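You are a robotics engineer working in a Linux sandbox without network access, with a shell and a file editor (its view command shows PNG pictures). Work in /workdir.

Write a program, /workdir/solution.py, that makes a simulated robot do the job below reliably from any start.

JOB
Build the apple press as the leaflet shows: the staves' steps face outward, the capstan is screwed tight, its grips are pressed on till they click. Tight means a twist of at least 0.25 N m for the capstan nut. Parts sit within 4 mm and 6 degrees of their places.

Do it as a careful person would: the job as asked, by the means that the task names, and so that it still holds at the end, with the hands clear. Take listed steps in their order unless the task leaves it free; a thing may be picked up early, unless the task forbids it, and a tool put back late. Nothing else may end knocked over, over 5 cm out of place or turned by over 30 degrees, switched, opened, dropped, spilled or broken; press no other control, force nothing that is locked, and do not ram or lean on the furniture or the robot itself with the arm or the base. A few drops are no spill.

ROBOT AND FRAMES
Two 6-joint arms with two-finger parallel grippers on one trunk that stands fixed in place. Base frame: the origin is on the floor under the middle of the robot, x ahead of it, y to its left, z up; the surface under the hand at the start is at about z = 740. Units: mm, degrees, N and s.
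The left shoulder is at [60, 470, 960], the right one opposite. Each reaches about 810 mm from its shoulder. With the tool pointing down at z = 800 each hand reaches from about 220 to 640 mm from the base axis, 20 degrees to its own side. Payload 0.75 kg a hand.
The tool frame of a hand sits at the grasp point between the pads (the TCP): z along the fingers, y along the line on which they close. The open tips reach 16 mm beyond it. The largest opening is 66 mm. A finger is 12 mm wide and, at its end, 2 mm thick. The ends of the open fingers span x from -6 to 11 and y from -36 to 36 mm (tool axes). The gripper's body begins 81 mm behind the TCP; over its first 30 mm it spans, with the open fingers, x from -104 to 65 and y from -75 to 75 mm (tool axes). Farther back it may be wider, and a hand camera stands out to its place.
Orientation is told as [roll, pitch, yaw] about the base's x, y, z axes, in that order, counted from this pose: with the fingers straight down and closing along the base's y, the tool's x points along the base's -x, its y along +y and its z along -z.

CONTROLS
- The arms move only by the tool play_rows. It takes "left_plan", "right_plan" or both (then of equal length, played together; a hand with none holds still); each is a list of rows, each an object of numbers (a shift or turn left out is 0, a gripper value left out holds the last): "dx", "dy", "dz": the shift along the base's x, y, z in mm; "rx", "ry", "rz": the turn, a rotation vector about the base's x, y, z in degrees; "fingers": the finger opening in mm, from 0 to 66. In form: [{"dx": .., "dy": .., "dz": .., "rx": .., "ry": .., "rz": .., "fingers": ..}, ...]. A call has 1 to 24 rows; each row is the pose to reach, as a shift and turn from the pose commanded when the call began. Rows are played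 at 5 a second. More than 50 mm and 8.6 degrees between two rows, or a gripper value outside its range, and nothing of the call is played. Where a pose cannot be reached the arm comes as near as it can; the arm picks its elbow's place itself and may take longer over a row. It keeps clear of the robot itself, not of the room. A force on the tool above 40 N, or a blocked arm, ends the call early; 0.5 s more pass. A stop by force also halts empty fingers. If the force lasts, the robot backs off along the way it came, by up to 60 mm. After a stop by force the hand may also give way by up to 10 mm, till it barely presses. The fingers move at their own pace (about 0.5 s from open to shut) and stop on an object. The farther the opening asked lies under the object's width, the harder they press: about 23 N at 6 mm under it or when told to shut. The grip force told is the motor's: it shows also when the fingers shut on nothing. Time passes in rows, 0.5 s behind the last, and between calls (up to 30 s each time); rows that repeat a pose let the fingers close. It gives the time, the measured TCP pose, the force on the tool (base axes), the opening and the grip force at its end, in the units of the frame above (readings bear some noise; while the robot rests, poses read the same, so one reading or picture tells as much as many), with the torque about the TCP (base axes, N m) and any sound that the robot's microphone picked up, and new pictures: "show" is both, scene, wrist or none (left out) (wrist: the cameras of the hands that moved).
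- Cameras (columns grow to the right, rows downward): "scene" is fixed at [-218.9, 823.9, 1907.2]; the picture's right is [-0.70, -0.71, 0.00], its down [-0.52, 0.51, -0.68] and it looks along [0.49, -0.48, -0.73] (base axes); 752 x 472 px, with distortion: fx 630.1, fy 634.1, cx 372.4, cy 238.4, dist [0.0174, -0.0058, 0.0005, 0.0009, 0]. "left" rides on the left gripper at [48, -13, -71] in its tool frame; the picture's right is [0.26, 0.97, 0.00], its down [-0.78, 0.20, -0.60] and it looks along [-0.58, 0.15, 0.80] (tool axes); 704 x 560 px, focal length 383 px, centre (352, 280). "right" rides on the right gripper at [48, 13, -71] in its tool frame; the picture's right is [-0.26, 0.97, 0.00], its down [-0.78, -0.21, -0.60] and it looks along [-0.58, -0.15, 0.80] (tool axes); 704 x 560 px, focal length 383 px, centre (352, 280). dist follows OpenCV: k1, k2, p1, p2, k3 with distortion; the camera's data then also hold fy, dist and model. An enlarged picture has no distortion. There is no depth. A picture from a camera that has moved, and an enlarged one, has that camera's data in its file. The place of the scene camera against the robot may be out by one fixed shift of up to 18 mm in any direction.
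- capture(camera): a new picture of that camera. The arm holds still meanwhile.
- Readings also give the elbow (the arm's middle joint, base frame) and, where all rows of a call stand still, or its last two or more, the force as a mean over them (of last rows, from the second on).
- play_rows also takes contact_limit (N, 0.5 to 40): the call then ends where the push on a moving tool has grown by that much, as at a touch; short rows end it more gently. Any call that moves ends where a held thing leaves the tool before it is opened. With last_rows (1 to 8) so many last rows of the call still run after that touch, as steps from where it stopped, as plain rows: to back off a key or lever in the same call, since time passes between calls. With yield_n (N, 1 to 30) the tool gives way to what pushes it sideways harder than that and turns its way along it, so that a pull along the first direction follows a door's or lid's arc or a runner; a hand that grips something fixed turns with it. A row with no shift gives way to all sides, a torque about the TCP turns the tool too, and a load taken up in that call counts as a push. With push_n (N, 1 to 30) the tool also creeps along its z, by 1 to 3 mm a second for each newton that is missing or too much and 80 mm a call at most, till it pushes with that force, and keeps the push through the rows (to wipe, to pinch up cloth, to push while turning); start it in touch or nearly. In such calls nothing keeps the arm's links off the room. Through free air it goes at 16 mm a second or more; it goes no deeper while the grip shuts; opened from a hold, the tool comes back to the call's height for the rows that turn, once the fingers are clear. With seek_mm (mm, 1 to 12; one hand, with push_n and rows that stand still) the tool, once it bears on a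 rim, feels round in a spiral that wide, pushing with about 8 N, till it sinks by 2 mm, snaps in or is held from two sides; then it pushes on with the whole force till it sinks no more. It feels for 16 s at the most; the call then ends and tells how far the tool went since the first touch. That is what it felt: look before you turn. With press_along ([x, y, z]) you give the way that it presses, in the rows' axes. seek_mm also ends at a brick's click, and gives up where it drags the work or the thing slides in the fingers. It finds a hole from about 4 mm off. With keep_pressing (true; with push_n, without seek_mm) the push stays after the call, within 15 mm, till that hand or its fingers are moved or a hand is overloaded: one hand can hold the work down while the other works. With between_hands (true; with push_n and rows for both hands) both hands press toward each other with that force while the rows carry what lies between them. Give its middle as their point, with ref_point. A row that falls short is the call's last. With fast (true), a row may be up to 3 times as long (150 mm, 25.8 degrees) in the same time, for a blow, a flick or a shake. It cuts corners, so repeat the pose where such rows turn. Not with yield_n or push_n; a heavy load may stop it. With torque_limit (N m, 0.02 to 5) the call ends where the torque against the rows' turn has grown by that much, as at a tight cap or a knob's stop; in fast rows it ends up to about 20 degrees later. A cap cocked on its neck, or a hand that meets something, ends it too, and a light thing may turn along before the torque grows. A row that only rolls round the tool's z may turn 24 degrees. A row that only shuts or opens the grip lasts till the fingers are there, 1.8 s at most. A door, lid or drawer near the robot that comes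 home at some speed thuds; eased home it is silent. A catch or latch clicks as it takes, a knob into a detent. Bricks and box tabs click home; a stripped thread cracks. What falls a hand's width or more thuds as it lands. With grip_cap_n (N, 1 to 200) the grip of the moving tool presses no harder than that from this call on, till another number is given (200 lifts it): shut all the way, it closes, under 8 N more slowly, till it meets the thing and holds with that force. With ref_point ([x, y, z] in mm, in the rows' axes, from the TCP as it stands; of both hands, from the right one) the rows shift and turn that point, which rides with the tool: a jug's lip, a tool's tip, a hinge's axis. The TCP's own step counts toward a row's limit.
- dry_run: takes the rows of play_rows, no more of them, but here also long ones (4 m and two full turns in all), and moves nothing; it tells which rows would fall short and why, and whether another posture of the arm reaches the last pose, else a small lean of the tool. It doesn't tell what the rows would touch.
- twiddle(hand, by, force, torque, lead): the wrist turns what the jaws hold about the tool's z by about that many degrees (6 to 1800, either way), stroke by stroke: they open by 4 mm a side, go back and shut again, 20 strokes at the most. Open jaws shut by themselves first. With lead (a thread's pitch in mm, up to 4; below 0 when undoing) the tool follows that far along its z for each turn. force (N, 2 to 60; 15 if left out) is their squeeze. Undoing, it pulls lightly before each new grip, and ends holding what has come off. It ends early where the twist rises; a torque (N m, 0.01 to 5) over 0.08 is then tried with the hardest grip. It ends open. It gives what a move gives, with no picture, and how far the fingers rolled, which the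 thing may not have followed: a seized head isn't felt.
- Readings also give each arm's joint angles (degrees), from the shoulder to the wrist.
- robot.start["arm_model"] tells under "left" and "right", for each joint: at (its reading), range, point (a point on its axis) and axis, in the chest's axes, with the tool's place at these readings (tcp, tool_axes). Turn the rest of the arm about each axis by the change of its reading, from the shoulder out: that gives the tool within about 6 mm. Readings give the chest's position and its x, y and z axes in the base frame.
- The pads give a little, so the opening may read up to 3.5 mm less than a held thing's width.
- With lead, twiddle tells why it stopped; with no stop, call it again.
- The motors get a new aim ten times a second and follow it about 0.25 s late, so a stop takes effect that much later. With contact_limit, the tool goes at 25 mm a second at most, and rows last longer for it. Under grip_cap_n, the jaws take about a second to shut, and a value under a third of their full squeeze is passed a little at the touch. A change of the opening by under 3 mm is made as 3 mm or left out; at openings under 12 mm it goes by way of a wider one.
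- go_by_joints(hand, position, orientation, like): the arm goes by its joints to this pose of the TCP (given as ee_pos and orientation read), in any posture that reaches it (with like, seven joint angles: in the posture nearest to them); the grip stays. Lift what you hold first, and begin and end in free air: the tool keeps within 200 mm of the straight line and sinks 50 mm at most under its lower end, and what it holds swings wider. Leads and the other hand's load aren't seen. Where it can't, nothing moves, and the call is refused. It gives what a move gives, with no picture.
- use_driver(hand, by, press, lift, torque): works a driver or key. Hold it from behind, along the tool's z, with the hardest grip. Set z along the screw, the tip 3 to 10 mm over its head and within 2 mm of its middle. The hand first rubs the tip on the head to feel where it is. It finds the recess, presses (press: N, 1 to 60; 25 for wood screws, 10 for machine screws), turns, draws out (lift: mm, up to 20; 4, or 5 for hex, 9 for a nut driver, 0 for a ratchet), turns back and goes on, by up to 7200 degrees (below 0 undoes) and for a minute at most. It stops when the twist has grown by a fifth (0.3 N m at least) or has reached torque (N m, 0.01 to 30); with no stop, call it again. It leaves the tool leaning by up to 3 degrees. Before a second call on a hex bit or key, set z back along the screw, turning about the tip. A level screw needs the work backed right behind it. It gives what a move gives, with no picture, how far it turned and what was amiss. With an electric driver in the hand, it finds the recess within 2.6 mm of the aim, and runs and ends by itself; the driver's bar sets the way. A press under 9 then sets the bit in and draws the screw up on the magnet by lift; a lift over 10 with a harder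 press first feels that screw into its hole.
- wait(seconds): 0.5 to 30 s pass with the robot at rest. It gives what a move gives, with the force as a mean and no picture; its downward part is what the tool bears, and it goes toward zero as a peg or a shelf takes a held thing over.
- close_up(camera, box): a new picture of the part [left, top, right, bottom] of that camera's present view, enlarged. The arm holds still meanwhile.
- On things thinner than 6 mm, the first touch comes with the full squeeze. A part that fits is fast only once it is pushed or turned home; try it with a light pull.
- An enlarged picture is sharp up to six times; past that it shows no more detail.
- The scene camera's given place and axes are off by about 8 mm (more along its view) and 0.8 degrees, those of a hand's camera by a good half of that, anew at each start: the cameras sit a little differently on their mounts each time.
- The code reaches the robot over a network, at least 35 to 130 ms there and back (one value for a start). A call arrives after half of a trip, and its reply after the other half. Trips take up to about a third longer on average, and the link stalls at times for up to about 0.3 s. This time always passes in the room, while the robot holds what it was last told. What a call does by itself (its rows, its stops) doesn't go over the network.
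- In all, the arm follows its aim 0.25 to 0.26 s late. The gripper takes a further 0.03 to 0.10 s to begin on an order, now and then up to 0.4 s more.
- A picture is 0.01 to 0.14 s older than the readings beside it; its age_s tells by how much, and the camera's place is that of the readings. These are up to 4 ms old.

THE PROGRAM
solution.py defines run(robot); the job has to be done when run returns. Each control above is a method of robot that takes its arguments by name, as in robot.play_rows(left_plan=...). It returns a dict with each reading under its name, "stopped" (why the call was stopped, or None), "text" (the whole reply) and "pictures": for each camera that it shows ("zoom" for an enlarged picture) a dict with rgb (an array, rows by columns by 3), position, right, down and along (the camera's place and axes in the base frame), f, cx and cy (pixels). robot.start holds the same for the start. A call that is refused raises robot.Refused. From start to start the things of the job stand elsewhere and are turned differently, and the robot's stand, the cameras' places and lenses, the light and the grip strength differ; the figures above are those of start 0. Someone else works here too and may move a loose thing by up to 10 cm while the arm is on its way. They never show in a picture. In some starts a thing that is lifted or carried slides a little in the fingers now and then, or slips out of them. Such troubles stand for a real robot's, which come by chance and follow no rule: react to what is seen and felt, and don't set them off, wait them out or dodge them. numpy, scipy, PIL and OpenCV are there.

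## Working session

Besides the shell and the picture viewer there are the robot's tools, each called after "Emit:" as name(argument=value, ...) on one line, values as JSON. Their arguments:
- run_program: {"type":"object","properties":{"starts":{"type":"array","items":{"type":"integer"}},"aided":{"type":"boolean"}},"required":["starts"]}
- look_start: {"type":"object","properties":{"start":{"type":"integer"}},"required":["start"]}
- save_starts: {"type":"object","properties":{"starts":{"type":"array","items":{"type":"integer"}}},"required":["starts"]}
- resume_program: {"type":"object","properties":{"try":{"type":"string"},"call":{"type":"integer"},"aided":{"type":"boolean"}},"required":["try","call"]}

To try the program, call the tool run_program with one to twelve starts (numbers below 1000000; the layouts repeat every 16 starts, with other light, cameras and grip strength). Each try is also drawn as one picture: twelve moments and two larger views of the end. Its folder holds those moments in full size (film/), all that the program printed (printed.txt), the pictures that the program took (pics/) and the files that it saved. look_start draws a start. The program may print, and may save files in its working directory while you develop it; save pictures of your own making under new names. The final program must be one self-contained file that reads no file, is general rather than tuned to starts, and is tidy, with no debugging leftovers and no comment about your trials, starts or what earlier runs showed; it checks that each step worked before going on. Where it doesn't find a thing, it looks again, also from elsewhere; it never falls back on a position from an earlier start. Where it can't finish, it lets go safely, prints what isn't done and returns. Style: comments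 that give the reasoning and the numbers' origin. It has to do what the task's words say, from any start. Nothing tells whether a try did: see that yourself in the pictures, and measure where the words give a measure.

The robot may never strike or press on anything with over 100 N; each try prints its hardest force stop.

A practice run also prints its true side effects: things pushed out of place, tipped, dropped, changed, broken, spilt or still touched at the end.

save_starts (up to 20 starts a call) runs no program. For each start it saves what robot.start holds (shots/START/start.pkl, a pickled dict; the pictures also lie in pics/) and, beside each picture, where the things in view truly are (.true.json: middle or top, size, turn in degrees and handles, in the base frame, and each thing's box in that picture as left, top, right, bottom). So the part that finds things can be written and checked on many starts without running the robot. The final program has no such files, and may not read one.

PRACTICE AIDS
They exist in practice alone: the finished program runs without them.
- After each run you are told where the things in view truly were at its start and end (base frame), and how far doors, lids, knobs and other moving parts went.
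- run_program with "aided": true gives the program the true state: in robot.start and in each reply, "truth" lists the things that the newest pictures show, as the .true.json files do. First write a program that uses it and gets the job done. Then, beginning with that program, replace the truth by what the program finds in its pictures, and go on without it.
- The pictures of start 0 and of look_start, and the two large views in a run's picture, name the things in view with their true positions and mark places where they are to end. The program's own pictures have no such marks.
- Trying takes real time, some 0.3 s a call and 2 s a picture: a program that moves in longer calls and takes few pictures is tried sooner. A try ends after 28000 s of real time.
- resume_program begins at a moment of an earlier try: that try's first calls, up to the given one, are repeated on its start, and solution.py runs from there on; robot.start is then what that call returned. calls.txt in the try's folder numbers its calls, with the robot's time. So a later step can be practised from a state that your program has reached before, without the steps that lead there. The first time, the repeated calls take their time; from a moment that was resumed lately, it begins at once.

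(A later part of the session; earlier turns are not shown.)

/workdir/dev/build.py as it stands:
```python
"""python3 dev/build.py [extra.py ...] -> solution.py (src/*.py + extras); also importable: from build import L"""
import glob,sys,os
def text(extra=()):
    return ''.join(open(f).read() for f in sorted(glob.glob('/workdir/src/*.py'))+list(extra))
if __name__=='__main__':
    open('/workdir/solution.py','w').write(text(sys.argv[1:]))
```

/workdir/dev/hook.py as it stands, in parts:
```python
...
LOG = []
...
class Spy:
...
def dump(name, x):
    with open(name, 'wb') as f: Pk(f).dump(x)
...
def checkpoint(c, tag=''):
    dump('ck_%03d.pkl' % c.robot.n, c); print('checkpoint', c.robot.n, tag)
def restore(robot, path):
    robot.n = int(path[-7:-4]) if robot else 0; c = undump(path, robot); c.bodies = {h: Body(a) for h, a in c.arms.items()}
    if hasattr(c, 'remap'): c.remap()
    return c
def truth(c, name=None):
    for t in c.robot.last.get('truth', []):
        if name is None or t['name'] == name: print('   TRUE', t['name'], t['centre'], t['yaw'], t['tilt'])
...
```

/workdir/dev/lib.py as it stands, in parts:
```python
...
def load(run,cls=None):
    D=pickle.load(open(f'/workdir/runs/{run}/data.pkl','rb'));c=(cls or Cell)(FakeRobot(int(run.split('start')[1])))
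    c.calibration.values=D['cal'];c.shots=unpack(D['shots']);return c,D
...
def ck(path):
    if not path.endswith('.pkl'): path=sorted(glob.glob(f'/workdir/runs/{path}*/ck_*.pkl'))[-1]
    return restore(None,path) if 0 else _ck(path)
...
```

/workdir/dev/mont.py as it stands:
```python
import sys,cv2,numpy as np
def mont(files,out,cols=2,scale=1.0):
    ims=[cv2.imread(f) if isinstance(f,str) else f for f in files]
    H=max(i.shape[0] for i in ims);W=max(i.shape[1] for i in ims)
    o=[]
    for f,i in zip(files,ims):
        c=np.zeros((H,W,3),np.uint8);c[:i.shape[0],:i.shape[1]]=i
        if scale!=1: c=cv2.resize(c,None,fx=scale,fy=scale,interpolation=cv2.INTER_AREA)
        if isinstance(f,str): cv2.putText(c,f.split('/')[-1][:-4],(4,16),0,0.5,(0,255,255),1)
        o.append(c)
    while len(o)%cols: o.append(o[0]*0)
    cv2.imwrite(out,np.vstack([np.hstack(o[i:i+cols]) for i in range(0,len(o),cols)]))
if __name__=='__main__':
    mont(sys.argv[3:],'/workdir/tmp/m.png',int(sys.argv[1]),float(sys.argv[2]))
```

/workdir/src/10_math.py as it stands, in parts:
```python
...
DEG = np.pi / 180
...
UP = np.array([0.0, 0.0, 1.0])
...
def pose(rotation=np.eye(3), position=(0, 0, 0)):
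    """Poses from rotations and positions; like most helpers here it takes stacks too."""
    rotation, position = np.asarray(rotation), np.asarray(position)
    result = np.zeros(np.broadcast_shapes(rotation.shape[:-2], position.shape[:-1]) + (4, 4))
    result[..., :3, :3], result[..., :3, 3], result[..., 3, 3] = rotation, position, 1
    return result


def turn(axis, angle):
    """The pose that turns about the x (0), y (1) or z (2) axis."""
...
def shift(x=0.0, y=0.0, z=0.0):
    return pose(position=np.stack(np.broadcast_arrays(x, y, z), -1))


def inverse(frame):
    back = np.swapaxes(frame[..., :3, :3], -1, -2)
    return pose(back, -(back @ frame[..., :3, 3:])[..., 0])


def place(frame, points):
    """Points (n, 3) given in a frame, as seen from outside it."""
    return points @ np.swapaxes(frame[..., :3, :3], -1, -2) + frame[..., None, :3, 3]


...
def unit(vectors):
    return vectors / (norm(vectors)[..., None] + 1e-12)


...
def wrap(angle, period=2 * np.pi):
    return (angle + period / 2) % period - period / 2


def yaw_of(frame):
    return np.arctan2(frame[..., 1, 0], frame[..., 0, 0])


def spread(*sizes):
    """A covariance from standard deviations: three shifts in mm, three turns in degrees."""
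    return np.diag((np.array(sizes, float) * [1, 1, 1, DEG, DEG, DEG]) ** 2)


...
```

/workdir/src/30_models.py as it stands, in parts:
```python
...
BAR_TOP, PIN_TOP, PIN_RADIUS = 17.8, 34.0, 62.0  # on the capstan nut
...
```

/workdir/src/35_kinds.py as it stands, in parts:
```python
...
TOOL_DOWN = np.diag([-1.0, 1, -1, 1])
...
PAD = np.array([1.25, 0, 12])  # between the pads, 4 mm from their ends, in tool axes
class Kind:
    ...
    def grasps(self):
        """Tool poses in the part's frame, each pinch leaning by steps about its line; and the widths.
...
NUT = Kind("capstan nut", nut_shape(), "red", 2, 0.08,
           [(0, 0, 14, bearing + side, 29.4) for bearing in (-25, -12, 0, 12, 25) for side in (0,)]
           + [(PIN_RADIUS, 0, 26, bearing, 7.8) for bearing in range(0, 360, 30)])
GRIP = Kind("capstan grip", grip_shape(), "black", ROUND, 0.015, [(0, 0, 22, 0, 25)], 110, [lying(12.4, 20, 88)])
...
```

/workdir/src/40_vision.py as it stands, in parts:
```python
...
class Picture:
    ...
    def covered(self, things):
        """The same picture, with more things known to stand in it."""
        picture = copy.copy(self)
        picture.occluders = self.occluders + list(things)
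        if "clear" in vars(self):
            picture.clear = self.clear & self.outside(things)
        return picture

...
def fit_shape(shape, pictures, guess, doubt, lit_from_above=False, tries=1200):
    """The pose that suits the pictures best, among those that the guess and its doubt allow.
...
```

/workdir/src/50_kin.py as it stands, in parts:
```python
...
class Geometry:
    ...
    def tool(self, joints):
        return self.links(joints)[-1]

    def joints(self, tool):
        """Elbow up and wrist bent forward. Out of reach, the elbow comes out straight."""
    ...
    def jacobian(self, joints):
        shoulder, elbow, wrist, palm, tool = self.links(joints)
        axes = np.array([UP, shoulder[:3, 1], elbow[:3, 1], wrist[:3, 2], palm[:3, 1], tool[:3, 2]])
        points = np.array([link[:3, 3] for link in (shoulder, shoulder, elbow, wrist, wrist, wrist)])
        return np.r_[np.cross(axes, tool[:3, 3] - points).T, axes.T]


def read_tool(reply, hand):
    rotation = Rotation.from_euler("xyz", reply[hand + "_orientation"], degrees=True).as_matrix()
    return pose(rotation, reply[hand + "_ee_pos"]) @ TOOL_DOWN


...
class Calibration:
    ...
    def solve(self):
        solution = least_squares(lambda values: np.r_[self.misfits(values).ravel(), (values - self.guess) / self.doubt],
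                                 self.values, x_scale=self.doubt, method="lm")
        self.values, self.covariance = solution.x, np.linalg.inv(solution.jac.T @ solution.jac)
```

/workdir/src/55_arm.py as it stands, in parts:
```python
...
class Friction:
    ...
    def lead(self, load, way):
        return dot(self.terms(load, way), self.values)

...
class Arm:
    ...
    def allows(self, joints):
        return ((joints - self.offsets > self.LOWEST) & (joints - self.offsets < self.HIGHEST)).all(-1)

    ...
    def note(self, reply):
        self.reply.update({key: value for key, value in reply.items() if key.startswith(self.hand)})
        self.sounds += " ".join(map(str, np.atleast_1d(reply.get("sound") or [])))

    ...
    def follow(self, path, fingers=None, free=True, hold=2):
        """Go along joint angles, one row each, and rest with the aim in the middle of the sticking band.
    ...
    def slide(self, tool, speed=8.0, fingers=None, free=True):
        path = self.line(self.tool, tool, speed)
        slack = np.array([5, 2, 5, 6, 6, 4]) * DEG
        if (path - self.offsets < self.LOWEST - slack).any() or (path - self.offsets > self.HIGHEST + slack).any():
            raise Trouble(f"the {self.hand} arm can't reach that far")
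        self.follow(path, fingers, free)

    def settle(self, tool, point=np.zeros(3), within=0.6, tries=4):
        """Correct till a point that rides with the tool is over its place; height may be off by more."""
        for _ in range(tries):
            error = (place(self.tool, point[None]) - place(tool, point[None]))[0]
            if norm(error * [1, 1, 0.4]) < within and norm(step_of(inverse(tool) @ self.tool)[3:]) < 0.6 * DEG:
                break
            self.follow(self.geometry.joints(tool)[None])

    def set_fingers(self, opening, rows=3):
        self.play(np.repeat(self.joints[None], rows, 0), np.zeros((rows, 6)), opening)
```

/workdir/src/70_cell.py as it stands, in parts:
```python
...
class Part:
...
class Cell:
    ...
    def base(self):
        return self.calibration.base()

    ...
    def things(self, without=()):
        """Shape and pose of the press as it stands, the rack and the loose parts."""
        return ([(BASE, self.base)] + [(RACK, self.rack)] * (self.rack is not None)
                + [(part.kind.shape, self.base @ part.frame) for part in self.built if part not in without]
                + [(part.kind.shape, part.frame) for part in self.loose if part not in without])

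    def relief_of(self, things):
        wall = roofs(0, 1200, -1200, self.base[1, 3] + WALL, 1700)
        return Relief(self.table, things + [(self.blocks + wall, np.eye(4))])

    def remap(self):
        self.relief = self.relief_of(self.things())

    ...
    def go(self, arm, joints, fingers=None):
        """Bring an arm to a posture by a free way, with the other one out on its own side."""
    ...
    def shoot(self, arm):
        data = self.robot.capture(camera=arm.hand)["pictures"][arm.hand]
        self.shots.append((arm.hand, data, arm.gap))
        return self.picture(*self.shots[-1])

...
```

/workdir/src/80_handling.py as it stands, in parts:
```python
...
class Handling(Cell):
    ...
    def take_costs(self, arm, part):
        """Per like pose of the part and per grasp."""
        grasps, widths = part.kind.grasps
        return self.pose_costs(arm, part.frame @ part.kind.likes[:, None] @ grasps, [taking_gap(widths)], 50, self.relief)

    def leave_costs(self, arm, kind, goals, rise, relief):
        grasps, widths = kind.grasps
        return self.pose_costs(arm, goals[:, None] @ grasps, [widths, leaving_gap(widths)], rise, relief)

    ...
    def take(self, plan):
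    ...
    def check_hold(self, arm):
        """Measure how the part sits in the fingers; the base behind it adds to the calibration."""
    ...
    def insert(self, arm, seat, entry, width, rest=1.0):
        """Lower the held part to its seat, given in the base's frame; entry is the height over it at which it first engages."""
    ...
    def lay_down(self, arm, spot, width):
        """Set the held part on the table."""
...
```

```bash
cd /workdir; cat > dev/m8.py <<'E'
TIP = np.array([1.25, 0, 16])
def run(robot):
    robot = Spy(robot); c = restore(robot, '/workdir/runs/019_start0/ck_584.pkl'); arm = c.arms['left']
    try:
        nut = c.built[-1]
        def look():
            p = c.shoot(arm); g = c.base @ nut.frame
            f = fit_shape(NUT.shape, [p.covered(c.things([nut]))], g, spread(.5, .5, 2, 1, 1, 10)); nut.frame = inverse(c.base) @ f.frame
            c.shots = []; c.remap(); return 'yaw %.1f %s' % (yaw_of(nut.frame) / DEG, [t['yaw'] for t in robot.last['truth'] if t['name'] == NUT.name])
        for rnd in range(4):
            part = Part(NUT, c.base @ nut.frame); cost = c.take_costs(arm, part); cost[:, NUT.grasps[1] > 10] = np.inf
            cost += c.leave_costs(arm, NUT, part.frame @ turn(2, -50 * DEG) @ NUT.likes, 30, c.relief_of(c.things([nut])))
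            i, j = np.unravel_index(cost.argmin(), cost.shape); in_nut = NUT.likes[i] @ NUT.grasps[0][j]; tool = part.frame @ in_nut; print(cost.min(), tool[:3, 2])
            c.go(arm, arm.geometry.joints(shift(z=30) @ tool), 24); arm.slide(shift(z=8) @ tool); arm.settle(shift(z=8) @ tool, PAD, 1.2); arm.slide(tool, 3); arm.set_fingers(0, 5)
            start = inverse(part.frame) @ arm.tool; done = False
            for a in np.r_[10:51:10] if rnd < 1 else np.arange(2, 51, 2):
                goal = part.frame @ turn(2, -a * DEG) @ start; q = arm.geometry.joints(goal)
                if not arm.allows(q): break
                arm.follow(q[None], free=False)
                J = arm.geometry.jacobian(arm.readings); tau = J.T @ np.r_[np.array(arm.reply['left_contact_force']) / 1000, arm.reply['left_ft_torque']]
                pad = place(arm.tool, PAD[None])[0]; n = unit(np.cross(UP, pad - c.base[:3, 3])); J = arm.geometry.jacobian(arm.joints)
                lever = J.T @ np.r_[n, np.cross(pad - arm.tool[:3, 3], n)] / 1000; w = 1 / np.array([.7, 4, 3, .3, .4, .3]) ** 2
                F = (w * lever) @ tau / ((w * lever) @ lever)
                pad = place(inverse(part.frame) @ arm.tool, PAD[None])[0]; p0 = place(start, PAD[None])[0]
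                if rnd: print(a, '%.1f' % (wrap(np.arctan2(p0[1], p0[0]) - np.arctan2(pad[1], pad[0])) / DEG), 'F %.1f' % F, tau.round(1), ((q - arm.joints) / DEG)[[0, 3, 4, 5]], lever if a < 3 else '', look() if F > 4 else '', arm.sounds)
                if F > 26: done = True; break
            arm.follow(arm.joints[None], free=False); arm.set_fingers(24, 4); arm.slide(shift(z=35) @ arm.tool, 8, free=False)
            nut.frame = nut.frame @ turn(2, 0 if done else -a * DEG); print(look())
            if done: break
        checkpoint(c)
    except Exception: traceback.print_exc(); checkpoint(c)
    dump('log.pkl', LOG)
E
python3 dev/build.py dev/hook.py dev/m8.py
```

```text
(no output)
```

Emit:
resume_program(try="019_start0", call=584, aided=true)

```text
start 0: the program ran to its end; ended at 1576 s after 50 calls; force stops 0; side effects: cider capstan is still touched; picture: runs/021_start0/film.png
truly, at the start (base frame, mm): strainer plate middle [299.0, 220.0, 747.0], turned 135.0 degrees; pressing board middle [392.0, -161.0, 754.0], turned -76.0 degrees; spacer block middle [314.0, 22.0, 753.0], turned 87.0 degrees; spacer block middle [560.0, -266.0, 753.0], turned 31.0 degrees; thrust collar middle [512.0, -105.0, 744.0], turned 137.0 degrees; stave middle [296.0, 440.0, 798.0], turned -90.0 degrees; stave middle [296.0, 360.0, 798.0], turned -90.0 degrees; stave middle [342.0, 440.0, 798.0], turned -90.0 degrees; stave middle [342.0, 360.0, 798.0], turned -90.0 degrees; stave middle [388.0, 440.0, 798.0], turned -90.0 degrees; stave middle [388.0, 360.0, 798.0], turned -90.0 degrees; stave middle [434.0, 440.0, 798.0], turned -90.0 degrees; stave middle [434.0, 360.0, 798.0], turned -90.0 degrees; basket hoop middle [533.0, 467.0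, 748.0], turned -173.0 degrees; capstan nut middle [591.0, 20.0, 757.0], turned -89.0 degrees; capstan grip middle [379.0, -309.0, 753.0], turned 144.0 degrees
truly, at the end (base frame, mm): pressing board middle [485.0, 150.0, 820.0], turned -17.0 degrees; stave middle [485.0, 215.0, 845.0], turned -180.0 degrees; stave middle [532.0, 103.0, 844.0], turned 45.0 degrees; stave middle [438.0, 196.0, 844.0], turned -135.0 degrees; stave middle [532.0, 196.0, 844.0], turned 135.0 degrees; stave middle [551.0, 150.0, 844.0], turned 90.0 degrees; basket hoop middle [485.0, 150.0, 889.0], turned -180.0 degrees; capstan nut middle [485.0, 150.0, 912.0], turned -146.0 degrees; capstan grip middle [379.0, -309.0, 753.0], turned 144.0 degrees; capstan grip middle [457.0, -21.0, 753.0], turned 179.0 degrees; leaflet middle [753.0, 254.0, 873.0], turned -85.0 degrees
5 -0.1  0.4  0.   0.2 -0.1] [-0.1   0.32 -0.14  0.34] [ 0.01  0.04  0.27 -0.06  0.2   0.  ]  
4 4.0 F -0.2 [ 0.6 -0.6 -0.1  0.2  0.  -0.2] [ 0.   -0.06 -0.05  0.34]   
6 5.6 F -5.2 [-0.  -0.8 -2.   0.2 -1.1 -0.1] [-0.06  0.14 -0.19  0.4 ]   
8 7.7 F -5.8 [-0.4 -0.4 -1.9  0.2 -1.2 -0. ] [-0.03  0.1  -0.15  0.52]   
10 9.2 F 4.7 [ 0.8 -0.4  1.3 -0.1  0.9 -0.2] [-0.05  0.05 -0.08  0.74]  yaw -127.7 [-127.0] 
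12 10.9 F -2.4 [-0.4 -0.7 -1.2 -0.1 -0.5 -0.1] [-0.04  0.11 -0.23  0.75]   
14 12.8 F -4.1 [-0.  -1.9 -2.4  0.3 -0.9 -0.1] [-0.06  0.21 -0.27  0.56]   
16 14.3 F 1.2 [-0.4 -0.5  0.1 -0.2  0.3 -0.1] [-0.07  0.2  -0.62  0.77]   
18 15.3 F 7.3 [ 0.5  0.5  2.3 -0.3  1.6 -0.1] [-0.08  0.18 -0.28  0.66]  yaw -133.7 [-133.0] 
20 17.7 F 1.6 [-0.3 -1.   0.2 -0.1  0.5 -0.1] [-0.12  0.26 -0.42  0.35]   
22 19.2 F 0.9 [-0.6 -2.6 -0.9 -0.1  0.4 -0.1] [-0.08  0.16 -0.85  0.38]   
24 19.8 F 1.3 [-0.4 -1.6 -0.5 -0.3  0.5 -0.1] [-0.18  0.27 -0.61  0.54]   
26 21.8 F 2.5 [-0.3 -2.2 -0.2 -0.1  0.8 -0.1] [-0.15  0.18 -1.06  0.46]   
28 23.7 F 0.7 [-1.1 -2.7 -0.6 -0.2  0.6 -0. ] [-0.11  0.05 -1.16  0.45]   
30 25.0 F 8.2 [ 1.1 -1.   2.4 -0.1  2.  -0. ] [-0.32  0.1  -0.93  0.37]  yaw -142.0 [-141.0] 
32 25.6 F 7.8 [ 0.9 -1.5  1.7 -0.1  2.  -0.1] [-0.38  0.13 -1.4   0.17]  yaw -142.3 [-141.0] 
34 27.7 F 3.5 [ 0.6 -2.2 -0.4  0.1  0.9 -0. ] [-0.61  0.14 -1.21 -0.33]   
36 28.8 F 7.1 [ 1.5 -2.2  0.8  0.4  1.5  0.1] [-0.58 -0.25 -1.48 -0.08]  yaw -143.9 [-143.0] 
38 30.7 F 6.3 [ 1.3 -2.3  0.6  0.4  1.4  0.1] [-0.67 -0.3  -1.22 -0.03]  yaw -145.4 [-145.0] 
40 31.3 F 5.6 [ 1.2 -4.  -0.8  0.7  1.2  0.2] [-0.77 -0.18 -1.51 -0.5 ]  yaw -145.7 [-145.0] 
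42 32.6 F 6.5 [ 1.4 -2.9  0.1  0.5  1.5  0.1] [-0.77 -0.54 -1.63 -0.27]  yaw -146.7 [-146.0] 
44 34.9 F 6.7 [ 2.7 -1.2 -0.1  0.8  0.7  0.1] [-1.1  -0.48 -0.7  -0.49]  yaw -146.9 [-146.0] 
  #634 play_rows stopped in row 5 (left hand): the held thing left the tool; the commanded pose is now the measured one []
Traceback (most recent call last):
  File "solution.py", line 1737, in run
    arm.follow(q[None], free=False)
    ~~~~~~~~~~^^^^^^^^^^^^^^^^^^^^^
  File "solution.py", line 1007, in follow
    self.play(path, ways, fingers)
    ~~~~~~~~~^^^^^^^^^^^^^^^^^^^^^
  File "solution.py", line 993, in play
    raise Stopped(f"the {self.hand} arm was stopped: {reply['stopped']}")
<run_path>.Stopped: the left arm was stopped: stopped in row 5 (left hand): the held thing left the tool; the commanded pose is now the measured one
checkpoint 634
```

```bash
cd /workdir; cat > dev/m8.py <<'E'
TIP = np.array([1.25, 0, 16])
def run(robot):
    robot = Spy(robot); c = restore(robot, '/workdir/runs/019_start0/ck_584.pkl'); arm = c.arms['left']
    try:
        nut = c.built[-1]
        u = np.arctan2(*(c.base[:3, 3] - arm.geometry.shoulder)[1::-1]); orient = turn(2, u) @ TOOL_DOWN @ turn(1, -30 * DEG)
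        def tools(phi, z): return shift(*c.base[:3, 3]) @ shift(48 * np.cos(u + phi), 48 * np.sin(u + phi), z) @ orient @ shift(*-TIP)
        def look():
            p = c.shoot(arm); g = c.base @ nut.frame
            f = fit_shape(NUT.shape, [p.covered(c.things([nut]))], g, spread(.5, .5, 2, 1, 1, 10)); nut.frame = inverse(c.base) @ f.frame
            c.shots = []; return 'yaw %.1f %s' % (yaw_of(nut.frame) / DEG, [t['yaw'] for t in robot.last['truth'] if t['name'] == NUT.name])
        phi = (yaw_of(c.base @ nut.frame) - u + 10 * DEG) % np.pi - 10 * DEG + 28 * DEG; z = 103 + 6
        c.go(arm, arm.geometry.joints(tools(phi, z + 40)), 0); arm.slide(tools(phi, z), 6)
        arm.follow(arm.geometry.joints(tools(np.linspace(phi, 112 * DEG, 10), z)), free=False); nut.frame = shift(z=102.5) @ turn(2, -120 * DEG); print(look())
        for a in np.arange(109, 20, -3):
            q = arm.geometry.joints(tools(a * DEG, z)); arm.follow(q[None], free=False); F1 = arm.reply['left_contact_force']; arm.note(robot.wait(seconds=1))
            J = arm.geometry.jacobian(arm.readings); tau = J.T @ np.r_[np.array(arm.reply['left_contact_force']) / 1000, arm.reply['left_ft_torque']]
            y = look(); along = (c.base @ nut.frame)[:3, 0]; tip = place(arm.tool, TIP[None])[0]; along *= np.sign(along @ (tip - c.base[:3, 3])); n = np.cross(UP, along)
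            J = arm.geometry.jacobian(arm.joints); D = np.array([n, along, UP]); lever = (np.c_[D, np.cross(place(arm.tool, PAD[None] - [0, 0, 3])[0] - arm.tool[:3, 3], D)] @ J) / 1000; w = 1 / np.array([.5, 2.5, 1.8, .2, .35, .2]) ** 2
            F = np.linalg.solve((lever * w) @ lever.T + np.diag([1e-3, 1 / 9, 1 / 16]), (lever * w) @ tau)
            print(a, 'z %.1f' % (tip - c.base[:3, 3])[2], 'F', F.round(1), tau.round(1), ((q - arm.joints) / DEG).round(1), y, arm.sounds)
            if F[0] > 30 or arm.sounds: break
        arm.slide(tools((a + 60) * DEG, z), 4, free=False); print(look()); arm.slide(shift(z=35) @ arm.tool, 8, free=False); print(look())
        checkpoint(c)
    except Exception: traceback.print_exc(); checkpoint(c)
    dump('log.pkl', LOG)
E
python3 dev/build.py dev/hook.py dev/m8.py
```

```text
(no output)
```

Emit:
resume_program(try="019_start0", call=584, aided=true)

```text
start 0: the program ran to its end; ended at 1553 s after 41 calls; force stops 1, the hardest at 40 N; side effects: cider capstan is still touched; picture: runs/022_start0/film.png
truly, at the start (base frame, mm): strainer plate middle [299.0, 220.0, 747.0], turned 135.0 degrees; pressing board middle [392.0, -161.0, 754.0], turned -76.0 degrees; spacer block middle [314.0, 22.0, 753.0], turned 87.0 degrees; spacer block middle [560.0, -266.0, 753.0], turned 31.0 degrees; thrust collar middle [512.0, -105.0, 744.0], turned 137.0 degrees; stave middle [296.0, 440.0, 798.0], turned -90.0 degrees; stave middle [296.0, 360.0, 798.0], turned -90.0 degrees; stave middle [342.0, 440.0, 798.0], turned -90.0 degrees; stave middle [342.0, 360.0, 798.0], turned -90.0 degrees; stave middle [388.0, 440.0, 798.0], turned -90.0 degrees; stave middle [388.0, 360.0, 798.0], turned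 -90.0 degrees; stave middle [434.0, 440.0, 798.0], turned -90.0 degrees; stave middle [434.0, 360.0, 798.0], turned -90.0 degrees; basket hoop middle [533.0, 467.0, 748.0], turned -173.0 degrees; capstan nut middle [591.0, 20.0, 757.0], turned -89.0 degrees; capstan grip middle [379.0, -309.0, 753.0], turned 144.0 degrees
truly, at the end (base frame, mm): pressing board middle [485.0, 150.0, 820.0], turned -20.0 degrees; spacer block middle [485.0, 149.0, 847.0], turned 23.0 degrees; spacer block middle [484.0, 150.0, 873.0], turned -152.0 degrees; thrust collar middle [485.0, 149.0, 890.0], turned -138.0 degrees; stave middle [485.0, 215.0, 845.0], turned -180.0 degrees; stave middle [439.0, 103.0, 844.0], turned -45.0 degrees; stave middle [485.0, 84.0, 844.0], turned 0.0 degrees; stave middle [532.0, 103.0, 844.0], turned 45.0 degrees; stave middle [532.0, 197.0, 845.0], turned 135.0 degrees; stave middle [551.0, 150.0, 844.0], turned 90.0 degrees; basket hoop middle [486.0, 150.0, 889.0], turned -180.0 degrees; capstan nut middle [485.0, 150.0, 912.0], turned -144.0 degrees; capstan grip middle [379.0, -309.0, 753.0], turned 144.0 degrees; capstan grip middle [457.0, -21.0, 753.0], turned 179.0 degrees; leaflet middle [753.0, 254.0, 873.0], turned -85.0 degrees
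yaw -115.3 [-115.0]
109 z 107.1 F [-0.8 -0.4 -0.6] [-0.2  0.7  0.1 -0.  -0.1  0. ] [ 0.1 -0.  -0.2 -0.1 -0.1 -0.1] yaw -117.4 [-117.0] 
106 z 107.4 F [ 3.6 -0.5 -1. ] [-0.4  1.2  1.8  0.   0.7  0. ] [-0.2 -0.1 -0.1  0.7 -0.3 -0.8] yaw -121.2 [-120.0] 
103 z 107.4 F [ 2.4  0.1 -0.7] [ 0.2  1.   1.2  0.   0.5 -0. ] [-0.  -0.  -0.2 -0.  -0.2  0. ] yaw -124.4 [-123.0] 
100 z 107.1 F [ 7.3  1.  -1.3] [ 0.8  1.9  3.2  0.2  1.4 -0. ] [ 0.   0.1 -0.4 -0.4 -0.1  0.3] yaw -126.2 [-125.0] 
97 z 107.0 F [ 6.6 -1.  -1.6] [-0.   2.1  3.3  0.   1.4 -0.1] [-0.2  0.  -0.2  0.5 -0.4 -0.6] yaw -129.1 [-128.0] 
94 z 106.9 F [ 3.7 -0.1 -0.2] [0.2 0.5 1.  0.1 0.7 0. ] [-0.2  0.  -0.2  0.3 -0.5 -0.5] yaw -131.6 [-131.0] 
91 z 106.9 F [ 7.4 -0.9 -0.7] [0.2 1.1 2.4 0.2 1.4 0.1] [-0.1  0.2 -0.6  0.2 -0.2 -0.4] yaw -133.1 [-132.0] 
88 z 106.6 F [10.6 -2.4 -0.7] [-0.1  0.8  3.9  0.2  2.1  0. ] [-0.1  0.1 -0.4 -0.2 -0.6 -0.2] yaw -135.6 [-134.0] 
85 z 106.5 F [11.  -2.5 -1.1] [0.2 1.1 4.2 0.2 2.2 0. ] [-0.2  0.1 -0.2  0.3 -0.9 -0.6] yaw -138.5 [-137.0] 
82 z 106.1 F [ 9.9 -3.   0.4] [ 0.1 -0.2  2.8  0.   2.  -0. ] [-0.3  0.2 -0.4  0.2 -0.9 -0.5] yaw -140.4 [-139.0] 
79 z 106.1 F [17.7 -4.7 -0.9] [0.5 0.8 6.3 0.4 3.5 0. ] [-0.3  0.4 -0.6  0.2 -1.1 -0.7] yaw -141.1 [-140.0] 
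76 z 106.2 F [22.1 -6.4 -2.2] [0.8 1.9 8.5 0.5 4.5 0. ] [-0.4  0.4 -0.7  0.3 -1.4 -1. ] yaw -143.2 [-142.0] 
  #625 play_rows stopped in row 4 (left hand): the force on the tool passed its limit at 40 N (the readings are from after the stop); the commanded pose is now the measured one []
Traceback (most recent call last):
  File "solution.py", line 1734, in run
    q = arm.geometry.joints(tools(a * DEG, z)); arm.follow(q[None], free=False); F1 = arm.reply['left_contact_force']; arm.note(robot.wait(seconds=1))
                                                ~~~~~~~~~~^^^^^^^^^^^^^^^^^^^^^
  File "solution.py", line 1007, in follow
    self.play(path, ways, fingers)
    ~~~~~~~~~^^^^^^^^^^^^^^^^^^^^^
  File "solution.py", line 993, in play
    raise Stopped(f"the {self.hand} arm was stopped: {reply['stopped']}")
<run_path>.Stopped: the left arm was stopped: stopped in row 4 (left hand): the force on the tool passed its limit at 40 N (the readings are from after the stop); the commanded pose is now the measured one
checkpoint 625
```

```bash
cd /workdir; cat > dev/j0.py <<'E'
from lib import *
def series(run,ckp,hand='left'):
    c=ck(ckp);arm=c.arms[hand];aim=arm.aim;L=pickle.load(open(f'runs/{run}/log.pkl','rb'));out=[]
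    for l in L:
        if l['name']=='play_rows' and hand+'_plan' in l['kw']:
            r=l['kw'][hand+'_plan'][-1];aim=pose(Rotation.from_rotvec(np.array([r['rx'],r['ry'],r['rz']])*DEG).as_matrix()@aim[:3,:3],aim[:3,3]+[r['dx'],r['dy'],r['dz']])
        if l['r'].get('stopped'): break
        if l['name'] in('play_rows','wait'):
            r=l['r'];q=arm.geometry.joints(read_tool(r,hand));qa=arm.geometry.joints(aim)
            tau=arm.geometry.jacobian(q).T@np.r_[np.array(r[hand+'_contact_force'])/1000,r[hand+'_ft_torque']]
            out.append((l['n'],l['name'],(qa-q-arm.friction.lead(arm.load(q+arm.offsets),np.zeros(6)))/DEG,tau,q/DEG,r[hand+'_contact_force'],r[hand+'_ft_torque']))
    return out
if __name__=='__main__':
  for run,a in(('021_start0',-14),('022_start0',-12)):
    for o in series(run,'/workdir/runs/019_start0/ck_584.pkl')[a:]: print(o[0],o[1][0],o[2].round(1),o[3].round(1),o[4].round(),o[5],o[6])
E
python3 dev/j0.py
```

```text
612 p [-0.1  0.3 -0.4  0.2 -0.3  0.7] [ 0.5  0.5  2.3 -0.3  1.6 -0.1] [-39.  28.  80.  28.  59. -66.] [-6.5, 4.5, -0.4] [0.06, 0.0, 0.16]
614 p [-0.1  0.2 -0.2  0.3 -0.4  0.4] [-0.3 -1.   0.2 -0.1  0.5 -0.1] [-39.  28.  80.  27.  58. -64.] [-3.5, 1.2, 2.0] [-0.04, -0.05, 0.06]
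615 p [-0.1  0.1  0.   0.2 -0.9  0.4] [-0.6 -2.6 -0.9 -0.1  0.4 -0.1] [-39.  28.  80.  27.  57. -62.] [-3.2, 0.4, 5.3] [0.02, 0.23, 0.12]
616 p [-0.2  0.4 -0.5  0.3 -0.6  0.5] [-0.4 -1.6 -0.5 -0.3  0.5 -0.1] [-38.  27.  80.  26.  56. -60.] [-2.2, 0.0, 3.9] [0.07, 0.46, 0.21]
617 p [-0.1  0.2 -0.1  0.2 -1.1  0.5] [-0.3 -2.2 -0.2 -0.1  0.8 -0.1] [-38.  27.  80.  25.  55. -57.] [-4.2, 1.6, 4.7] [0.09, 0.27, 0.15]
618 p [-0.1  0.2 -0.1  0.1 -1.2  0.5] [-1.1 -2.7 -0.6 -0.2  0.6 -0. ] [-38.  27.  80.  25.  54. -55.] [-5.3, 0.7, 5.6] [0.04, 0.2, 0.09]
619 p [-0.3  0.1 -0.2  0.1 -0.9  0.4] [ 1.1 -1.   2.4 -0.1  2.  -0. ] [-37.  27.  81.  24.  53. -52.] [-9.8, 8.4, 2.1] [-0.25, -0.14, -0.14]
621 p [-0.4  0.1 -0.2  0.1 -1.4  0.2] [ 0.9 -1.5  1.7 -0.1  2.  -0.1] [-37.  27.  81.  23.  53. -50.] [-8.2, 6.4, 3.9] [0.09, 0.34, 0.14]
623 p [-0.6  0.1 -0.1  0.2 -1.2 -0.3] [ 0.6 -2.2 -0.4  0.1  0.9 -0. ] [-37.  27.  81.  22.  52. -47.] [-2.6, 2.5, 5.0] [0.21, 0.44, 0.14]
624 p [-0.6  0.1 -0.  -0.2 -1.5 -0.1] [ 1.5 -2.2  0.8  0.4  1.5  0.1] [-37.  27.  81.  21.  51. -44.] [-5.8, 6.7, 4.8] [0.1, 0.16, -0.01]
626 p [-0.6  0.1 -0.1 -0.3 -1.2 -0. ] [ 1.3 -2.3  0.6  0.4  1.4  0.1] [-36.  27.  81.  20.  50. -42.] [-5.8, 6.3, 4.9] [0.13, 0.1, -0.04]
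628 p [-0.7  0.2 -0.1 -0.2 -1.5 -0.5] [ 1.2 -4.  -0.8  0.7  1.2  0.2] [-36.  27.  81.  19.  50. -38.] [-4.2, 4.9, 8.5] [0.46, 0.38, 0.05]
630 p [-0.7  0.2 -0.2 -0.5 -1.6 -0.3] [ 1.4 -2.9  0.1  0.5  1.5  0.1] [-36.  27.  81.  18.  49. -36.] [-5.0, 5.7, 6.7] [0.4, 0.45, 0.06]
632 p [-1.1  0.3 -0.3 -0.5 -0.7 -0.5] [ 2.7 -1.2 -0.1  0.8  0.7  0.1] [-35.  27.  81.  17.  48. -33.] [0.7, 5.2, 3.0] [0.24, 0.28, 0.02]
607 p [-0.1  0.2 -0.5  0.1 -0.4 -0.4] [0.3 1.7 2.8 0.2 1.5 0. ] [-30.  19.  97.  -8.  34.  11.] [-4.5, 3.6, -2.0] [0.17, 0.31, -0.04]
608 w [-0.1  0.2 -0.6  0.2 -0.2 -0.4] [0.2 1.1 2.4 0.2 1.4 0.1] [-30.  19.  97.  -8.  34.  11.] [-4.6, 3.3, -0.9] [0.23, 0.29, -0.06]
610 p [-0.1  0.1 -0.4 -0.2 -0.6 -0.2] [0.1 0.8 4.2 0.2 2.2 0. ] [-30.  20.  97.  -7.  35.  11.] [-11.4, 7.1, -0.8] [-0.04, -0.2, 0.02]
611 w [-0.1  0.1 -0.4 -0.2 -0.6 -0.2] [-0.1  0.8  3.9  0.2  2.1  0. ] [-30.  20.  97.  -7.  35.  11.] [-10.3, 6.1, -0.7] [0.01, -0.09, -0.02]
613 p [-0.2  0.1 -0.4  0.3 -0.8 -0.7] [-0.2  0.1  3.8  0.1  2.1  0. ] [-30.  20.  96.  -8.  35.  11.] [-12.1, 7.0, 0.6] [-0.06, -0.23, 0.04]
614 w [-0.2  0.1 -0.3  0.3 -0.9 -0.6] [0.2 1.1 4.2 0.2 2.2 0. ] [-30.  20.  96.  -8.  35.  11.] [-10.7, 7.0, -1.3] [-0.03, -0.16, 0.01]
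616 p [-0.3  0.2 -0.5  0.4 -1.  -0.9] [ 0.6 -0.8  2.8  0.2  2.  -0. ] [-30.  21.  95.  -8.  35.  11.] [-9.8, 7.3, 2.8] [0.03, 0.16, -0.01]
617 w [-0.3  0.2 -0.5  0.2 -0.9 -0.5] [ 0.1 -0.2  2.8  0.   2.  -0. ] [-30.  21.  95.  -7.  35.  11.] [-8.5, 5.6, 2.0] [0.11, 0.37, -0.03]
619 p [-0.3  0.3 -0.7  0.2 -1.1 -0.7] [0.2 0.8 6.8 0.3 3.8 0.1] [-30.  21.  95.  -7.  36.  11.] [-19.5, 12.4, -0.1] [-0.07, -0.28, -0.03]
620 w [-0.3  0.3 -0.7  0.2 -1.1 -0.7] [0.5 0.8 6.3 0.4 3.5 0. ] [-30.  21.  95.  -7.  36.  11.] [-17.6, 11.9, 0.1] [-0.03, -0.16, 0.0]
622 p [-0.4  0.4 -0.8  0.3 -1.2 -1. ] [0.4 0.7 7.9 0.4 4.5 0. ] [-30.  21.  94.  -7.  36.  11.] [-23.3, 15.1, 0.6] [-0.09, -0.26, 0.02]
623 w [-0.4  0.4 -0.7  0.3 -1.4 -1. ] [0.8 1.9 8.5 0.5 4.5 0. ] [-30.  21.  94.  -7.  36.  11.] [-21.9, 15.2, -1.8] [-0.11, -0.23, 0.01]
```

```bash
cd /workdir
cat > dev/m9.py <<'E'
def run(robot):
    robot = Spy(robot); c = restore(robot, '/workdir/runs/022_start0/ck_625.pkl'); arm = c.arms['left']
    try:
        nut = c.built[-1]
        arm.slide(shift(-12, 9, 0) @ arm.tool, 4, free=False); arm.slide(shift(z=40) @ arm.tool, 8, free=False)
        p = c.shoot(arm); f = fit_shape(NUT.shape, [p.covered(c.things([nut]))], c.base @ nut.frame, spread(.5, .5, 2, 1, 1, 5)); nut.frame = inverse(c.base) @ f.frame; c.remap(); truth(c, NUT.name)
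        print(nut.frame[:3, 3], yaw_of(nut.frame) / DEG); c.shots = []; checkpoint(c)
        seats = np.concatenate([nut.frame @ shift(s * PIN_RADIUS, 0, BAR_TOP) @ GRIP.likes for s in (1, -1)])
        for _ in range(3):
            plan = c.plan([p for p in c.loose if p.kind is GRIP], c.base @ seats, 34)
            print(plan.arm.hand, plan.final, plan.cost, np.arcsin(plan.in_hand[0, 2]) / DEG, (plan.part.frame @ inverse(plan.in_hand))[:3, 2], (plan.goal @ inverse(plan.in_hand))[:3, 2])
            seat = inverse(c.base) @ plan.goal; arm = plan.arm
            c.take(plan)
            if plan.final: break
            c.lay_down(arm, plan.goal, plan.width)
        def tool_at(rise): return shift(z=rise) @ c.base @ seat @ inverse(arm.held.frame)
        c.go(arm, arm.geometry.joints(tool_at(34))); c.check_hold(arm); dump('seat.pkl', seat); checkpoint(c)
        arm.slide(tool_at(20), 4); arm.settle(tool_at(20), arm.held.frame[:3, 3]); c.shoot(arm)
        for h in np.arange(17, -26, -3):
            arm.follow(arm.geometry.joints(tool_at(h))[None], free=False)
            print(h, (arm.tool @ arm.held.frame - c.base @ seat)[:3, 3], arm.reply[arm.hand + '_contact_force'], arm.gap, arm.sounds)
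            if arm.sounds: break
        c.shoot(arm); truth(c, GRIP.name); checkpoint(c)
    except Exception: traceback.print_exc(); checkpoint(c)
    dump('log.pkl', LOG)
E
python3 dev/build.py dev/hook.py dev/m9.py
```

```text
(no output)
```

Emit:
resume_program(try="022_start0", call=625, aided=true)

```text
start 0: the program ran to its end; ended at 1631 s after 40 calls; force stops 1, the hardest at 40 N; side effects: cider grip0 is still touched; picture: runs/023_start0/film.png
truly, at the start (base frame, mm): strainer plate middle [299.0, 220.0, 747.0], turned 135.0 degrees; pressing board middle [392.0, -161.0, 754.0], turned -76.0 degrees; spacer block middle [314.0, 22.0, 753.0], turned 87.0 degrees; spacer block middle [560.0, -266.0, 753.0], turned 31.0 degrees; thrust collar middle [512.0, -105.0, 744.0], turned 137.0 degrees; stave middle [296.0, 440.0, 798.0], turned -90.0 degrees; stave middle [296.0, 360.0, 798.0], turned -90.0 degrees; stave middle [342.0, 440.0, 798.0], turned -90.0 degrees; stave middle [342.0, 360.0, 798.0], turned -90.0 degrees; stave middle [388.0, 440.0, 798.0], turned -90.0 degrees; stave middle [388.0, 360.0, 798.0], turned -90.0 degrees; stave middle [434.0, 440.0, 798.0], turned -90.0 degrees; stave middle [434.0, 360.0, 798.0], turned -90.0 degrees; basket hoop middle [533.0, 467.0, 748.0], turned -173.0 degrees; capstan nut middle [591.0, 20.0, 757.0], turned -89.0 degrees; capstan grip middle [379.0, -309.0, 753.0], turned 144.0 degrees
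truly, at the end (base frame, mm): pressing board middle [485.0, 150.0, 820.0], turned -20.0 degrees; spacer block middle [485.0, 149.0, 847.0], turned 23.0 degrees; spacer block middle [484.0, 150.0, 873.0], turned -152.0 degrees; thrust collar middle [485.0, 149.0, 890.0], turned -138.0 degrees; stave middle [485.0, 215.0, 845.0], turned -180.0 degrees; stave middle [439.0, 103.0, 844.0], turned -45.0 degrees; stave middle [485.0, 84.0, 844.0], turned 0.0 degrees; stave middle [532.0, 103.0, 844.0], turned 45.0 degrees; stave middle [532.0, 197.0, 845.0], turned 135.0 degrees; stave middle [551.0, 150.0, 844.0], turned 90.0 degrees; stave middle [419.0, 150.0, 844.0], turned -90.0 degrees; basket hoop middle [486.0, 150.0, 889.0], turned -180.0 degrees; capstan nut middle [485.0, 150.0, 912.0], turned -143.0 degrees; capstan grip middle [434.0, 121.0, 948.0], turned -85.0 degrees; capstan grip middle [457.0, -21.0, 753.0], turned 179.0 degrees; leaflet middle [753.0, 254.0, 873.0], turned -85.0 degrees
   TRUE capstan nut [485.0, 150.0, 912.0] -144.0 0
[ -0.09   0.53 103.03] -145.0720905696119
checkpoint 629 
right True 1.4806402619449948 -79.99999999999999 [-0.11  0.08 -0.99] [-0.08  0.98 -0.18]
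   seen [-0.24 -0.89  0.03 -1.58  0.01  0.06]
   at [-0.66  0.35 -0.36] [ 0.78 -0.12  0.26]
   gap 24.1 25 23.1
   hold 0.72 153 [ 0.1   0.36 -1.91 -0.11  0.43  0.48] [0.32 0.15 0.06 0.32 0.33 1.49]
   base False [0. 0. 0.]
checkpoint 643 
17 [-0.56  0.06 16.71] [1.9, 0.9, -2.2] 24.1 
14 [ 0.45  0.53 18.3 ] [0.8, 0.8, -0.9] 24.1 
11 [ 0.51  0.72 14.23] [-3.5, -4.2, -1.1] 24.1 
8 [ 0.85  0.9  14.14] [1.7, 3.0, 0.8] 24.1 
5 [ 1.33  1.38 14.06] [-4.1, -3.3, 0.9] 24.1 
2 [ 1.16  1.06 14.04] [1.5, 0.7, 2.9] 24.1 
-1 [ 1.37  1.71 13.95] [0.2, 0.2, 4.5] 24.1 
-4 [ 1.48  1.9  13.93] [-0.8, 0.3, 4.9] 24.1 
-7 [ 2.1   1.97 14.05] [-1.5, -0.8, 7.0] 24.1 
-10 [ 1.93  2.62 13.79] [-1.2, -1.6, 6.5] 24.1 
-13 [ 1.75  3.74 13.54] [-2.5, -2.5, 7.3] 24.1 
-16 [ 1.25  3.63 13.27] [-3.9, -3.5, 7.5] 24.1 
-19 [ 1.46  4.03 12.9 ] [1.5, 3.7, 9.6] 24.1 
-22 [ 1.92  5.29 12.36] [5.9, 8.5, 9.9] 24.1 
-25 [ 1.53  5.89 11.97] [-6.9, -2.6, 11.4] 23.7 
   TRUE capstan grip [434.0, 121.0, 948.0] -85.0 9
checkpoint 665
```

```bash
cd /workdir; cat > dev/j1.py <<'E'
from j0 import *
for o in series('023_start0','/workdir/runs/023_start0/ck_643.pkl','right',643): print(o[0],o[1][0],o[2].round(1),o[3].round(1),o[4].round(1),o[5],o[6])
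E
sed -i "s/def series(run,ckp,hand='left'):/def series(run,ckp,hand='left',n0=0):/; s/    for l in L:/    for l in [l for l in L if l['n']>n0]:/" dev/j0.py; python3 dev/j1.py; python3 dev/mont.py 2 0.9 $(ls runs/023_start0/pics/*.png | tail -4)
```

```text
644 p [-0.1  0.2 -0.1 -0.1  0.3  0.4] [-0.4  0.4 -0.2  0.1 -0.6 -0. ] [  43.4   47.5   65.5  101.3   47.9 -115.4] [1.7, 2.1, -0.4] [-0.13, -0.04, -0.23]
645 p [-0.1  0.2 -0.1 -0.   0.2  0.4] [-0.1  0.8  0.3  0.  -0.3  0.1] [  43.4   47.5   65.5  101.2   48.  -115.4] [0.9, 1.2, -1.1] [0.04, 0.07, -0.08]
646 p [-0.1  0.2 -0.1 -0.2  0.1  0.5] [-0.5  0.8  0.1 -0.1 -0.7 -0. ] [  43.4   47.5   65.5  101.4   48.1 -115.5] [2.0, 2.1, -0.9] [-0.2, -0.05, -0.19]
647 p [-0.   0.2 -0.   0.1  0.1  0.3] [-0.2  0.3 -0.4  0.2 -0.4  0. ] [  43.4   47.6   65.4  101.1   48.1 -115.2] [2.3, 2.8, -0.3] [0.02, 0.02, 0.0]
648 p [-0.   0.   0.  -0.   0.1  0.3] [-0.2  0.7 -0.  -0.  -0.6 -0. ] [  43.4   47.8   65.4  101.3   48.2 -115.3] [1.8, 2.4, -0.9] [-0.12, -0.06, -0.13]
650 p [-0.1  0.1 -0.1  0.1  0.2  0.1] [-0.7  1.4  0.6 -0.1 -0.5  0. ] [  43.4   47.9   65.6  101.4   48.1 -115.6] [1.9, 0.9, -2.2] [0.1, 0.02, 0.02]
651 p [-0.   0.4  0.  -0.2  0.1  0.6] [-0.1  0.6  0.2 -0.  -0.1  0. ] [  43.4   48.    65.5  102.    48.2 -116.5] [0.8, 0.8, -0.9] [0.08, 0.02, 0.06]
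652 p [-0.   0.2  0.2  0.1  0.1  0.1] [ 0.4  0.7  1.2 -0.3  0.6  0.1] [  43.4   48.4   65.4  102.1   48.3 -116.4] [-3.5, -4.2, -1.1] [0.1, 0.08, 0.01]
653 p [ 0.   0.3  0.3 -0.3 -0.1  0.3] [ 0.1 -0.6 -0.9  0.3 -0.2 -0. ] [  43.3   48.6   65.4  102.7   48.5 -117.1] [1.7, 3.0, 0.8] [0.07, -0.03, -0.06]
654 p [-0.1  0.7  0.1 -0.6  0.3  0.4] [ 0.8 -0.7  0.4 -0.1  0.6 -0. ] [  43.4   48.5   65.7  103.3   48.2 -117.7] [-4.1, -3.3, 0.9] [0.01, -0.04, -0.25]
655 p [-0.   0.9 -0.  -0.8  0.1  0.5] [-0.4 -2.  -1.5  0.6  0.2  0. ] [  43.4   48.6   65.8  103.7   48.5 -118.2] [1.5, 0.7, 2.9] [0.17, 0.07, 0.18]
656 p [-0.1  1.1  0.  -1.1  0.   0.7] [-0.1 -3.  -1.9  0.7  0.4  0.1] [  43.4   48.7   65.8  104.4   48.6 -118.9] [0.2, 0.2, 4.5] [0.04, 0.05, -0.04]
657 p [-0.   1.3  0.  -1.2 -0.1  0.6] [ 0.7 -3.4 -2.1  0.7  0.9  0. ] [  43.4   48.9   65.8  104.8   48.8 -119.2] [-0.8, 0.3, 4.9] [0.24, 0.06, 0.16]
658 p [-0.   1.5  0.1 -1.1  0.   0.5] [ 0.5 -4.7 -2.6  0.8  0.8  0. ] [  43.4   48.9   65.8  104.9   48.7 -119.5] [-1.5, -0.8, 7.0] [-0.05, 0.03, -0.05]
659 p [-0.   1.6  0.3 -1.  -0.2  0.5] [ 0.2 -4.4 -2.4  0.9  1.   0.1] [  43.4   49.1   65.5  105.1   49.  -119.9] [-1.2, -1.6, 6.5] [0.16, 0.1, 0.1]
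660 p [-0.2  1.9  0.2 -1.5  0.1  0.8] [ 0.4 -4.9 -2.4  0.7  1.  -0. ] [  43.5   49.2   65.7  105.9   48.8 -120.6] [-2.5, -2.5, 7.3] [-0.07, -0.02, -0.04]
661 p [-0.1  2.1  0.2 -1.4 -0.2  0.6] [ 0.8 -5.1 -2.3  0.8  1.4  0.1] [  43.5   49.3   65.7  106.1   49.1 -120.9] [-3.9, -3.5, 7.5] [0.1, 0.13, -0.01]
662 p [-0.2  2.3  0.  -1.8 -0.1  1.1] [ 0.6 -6.5 -4.5  1.4  0.7 -0. ] [  43.5   49.4   65.9  106.7   49.1 -121.7] [1.5, 3.7, 9.6] [0.01, 0.0, 0.02]
663 p [-0.3  2.4  0.3 -1.9 -0.   0.8] [-0.3 -6.6 -5.4  1.8 -0.3 -0. ] [  43.6   49.7   65.5  107.    49.  -121.9] [5.9, 8.5, 9.9] [-0.12, -0.04, -0.25]
664 p [-0.3  2.6  0.4 -1.6  0.   0.7] [ 2.6 -7.8 -3.7  1.1  2.1  0. ] [  43.7   49.8   65.4  107.    49.1 -122.2] [-6.9, -2.6, 11.4] [0.08, 0.02, -0.28]
```

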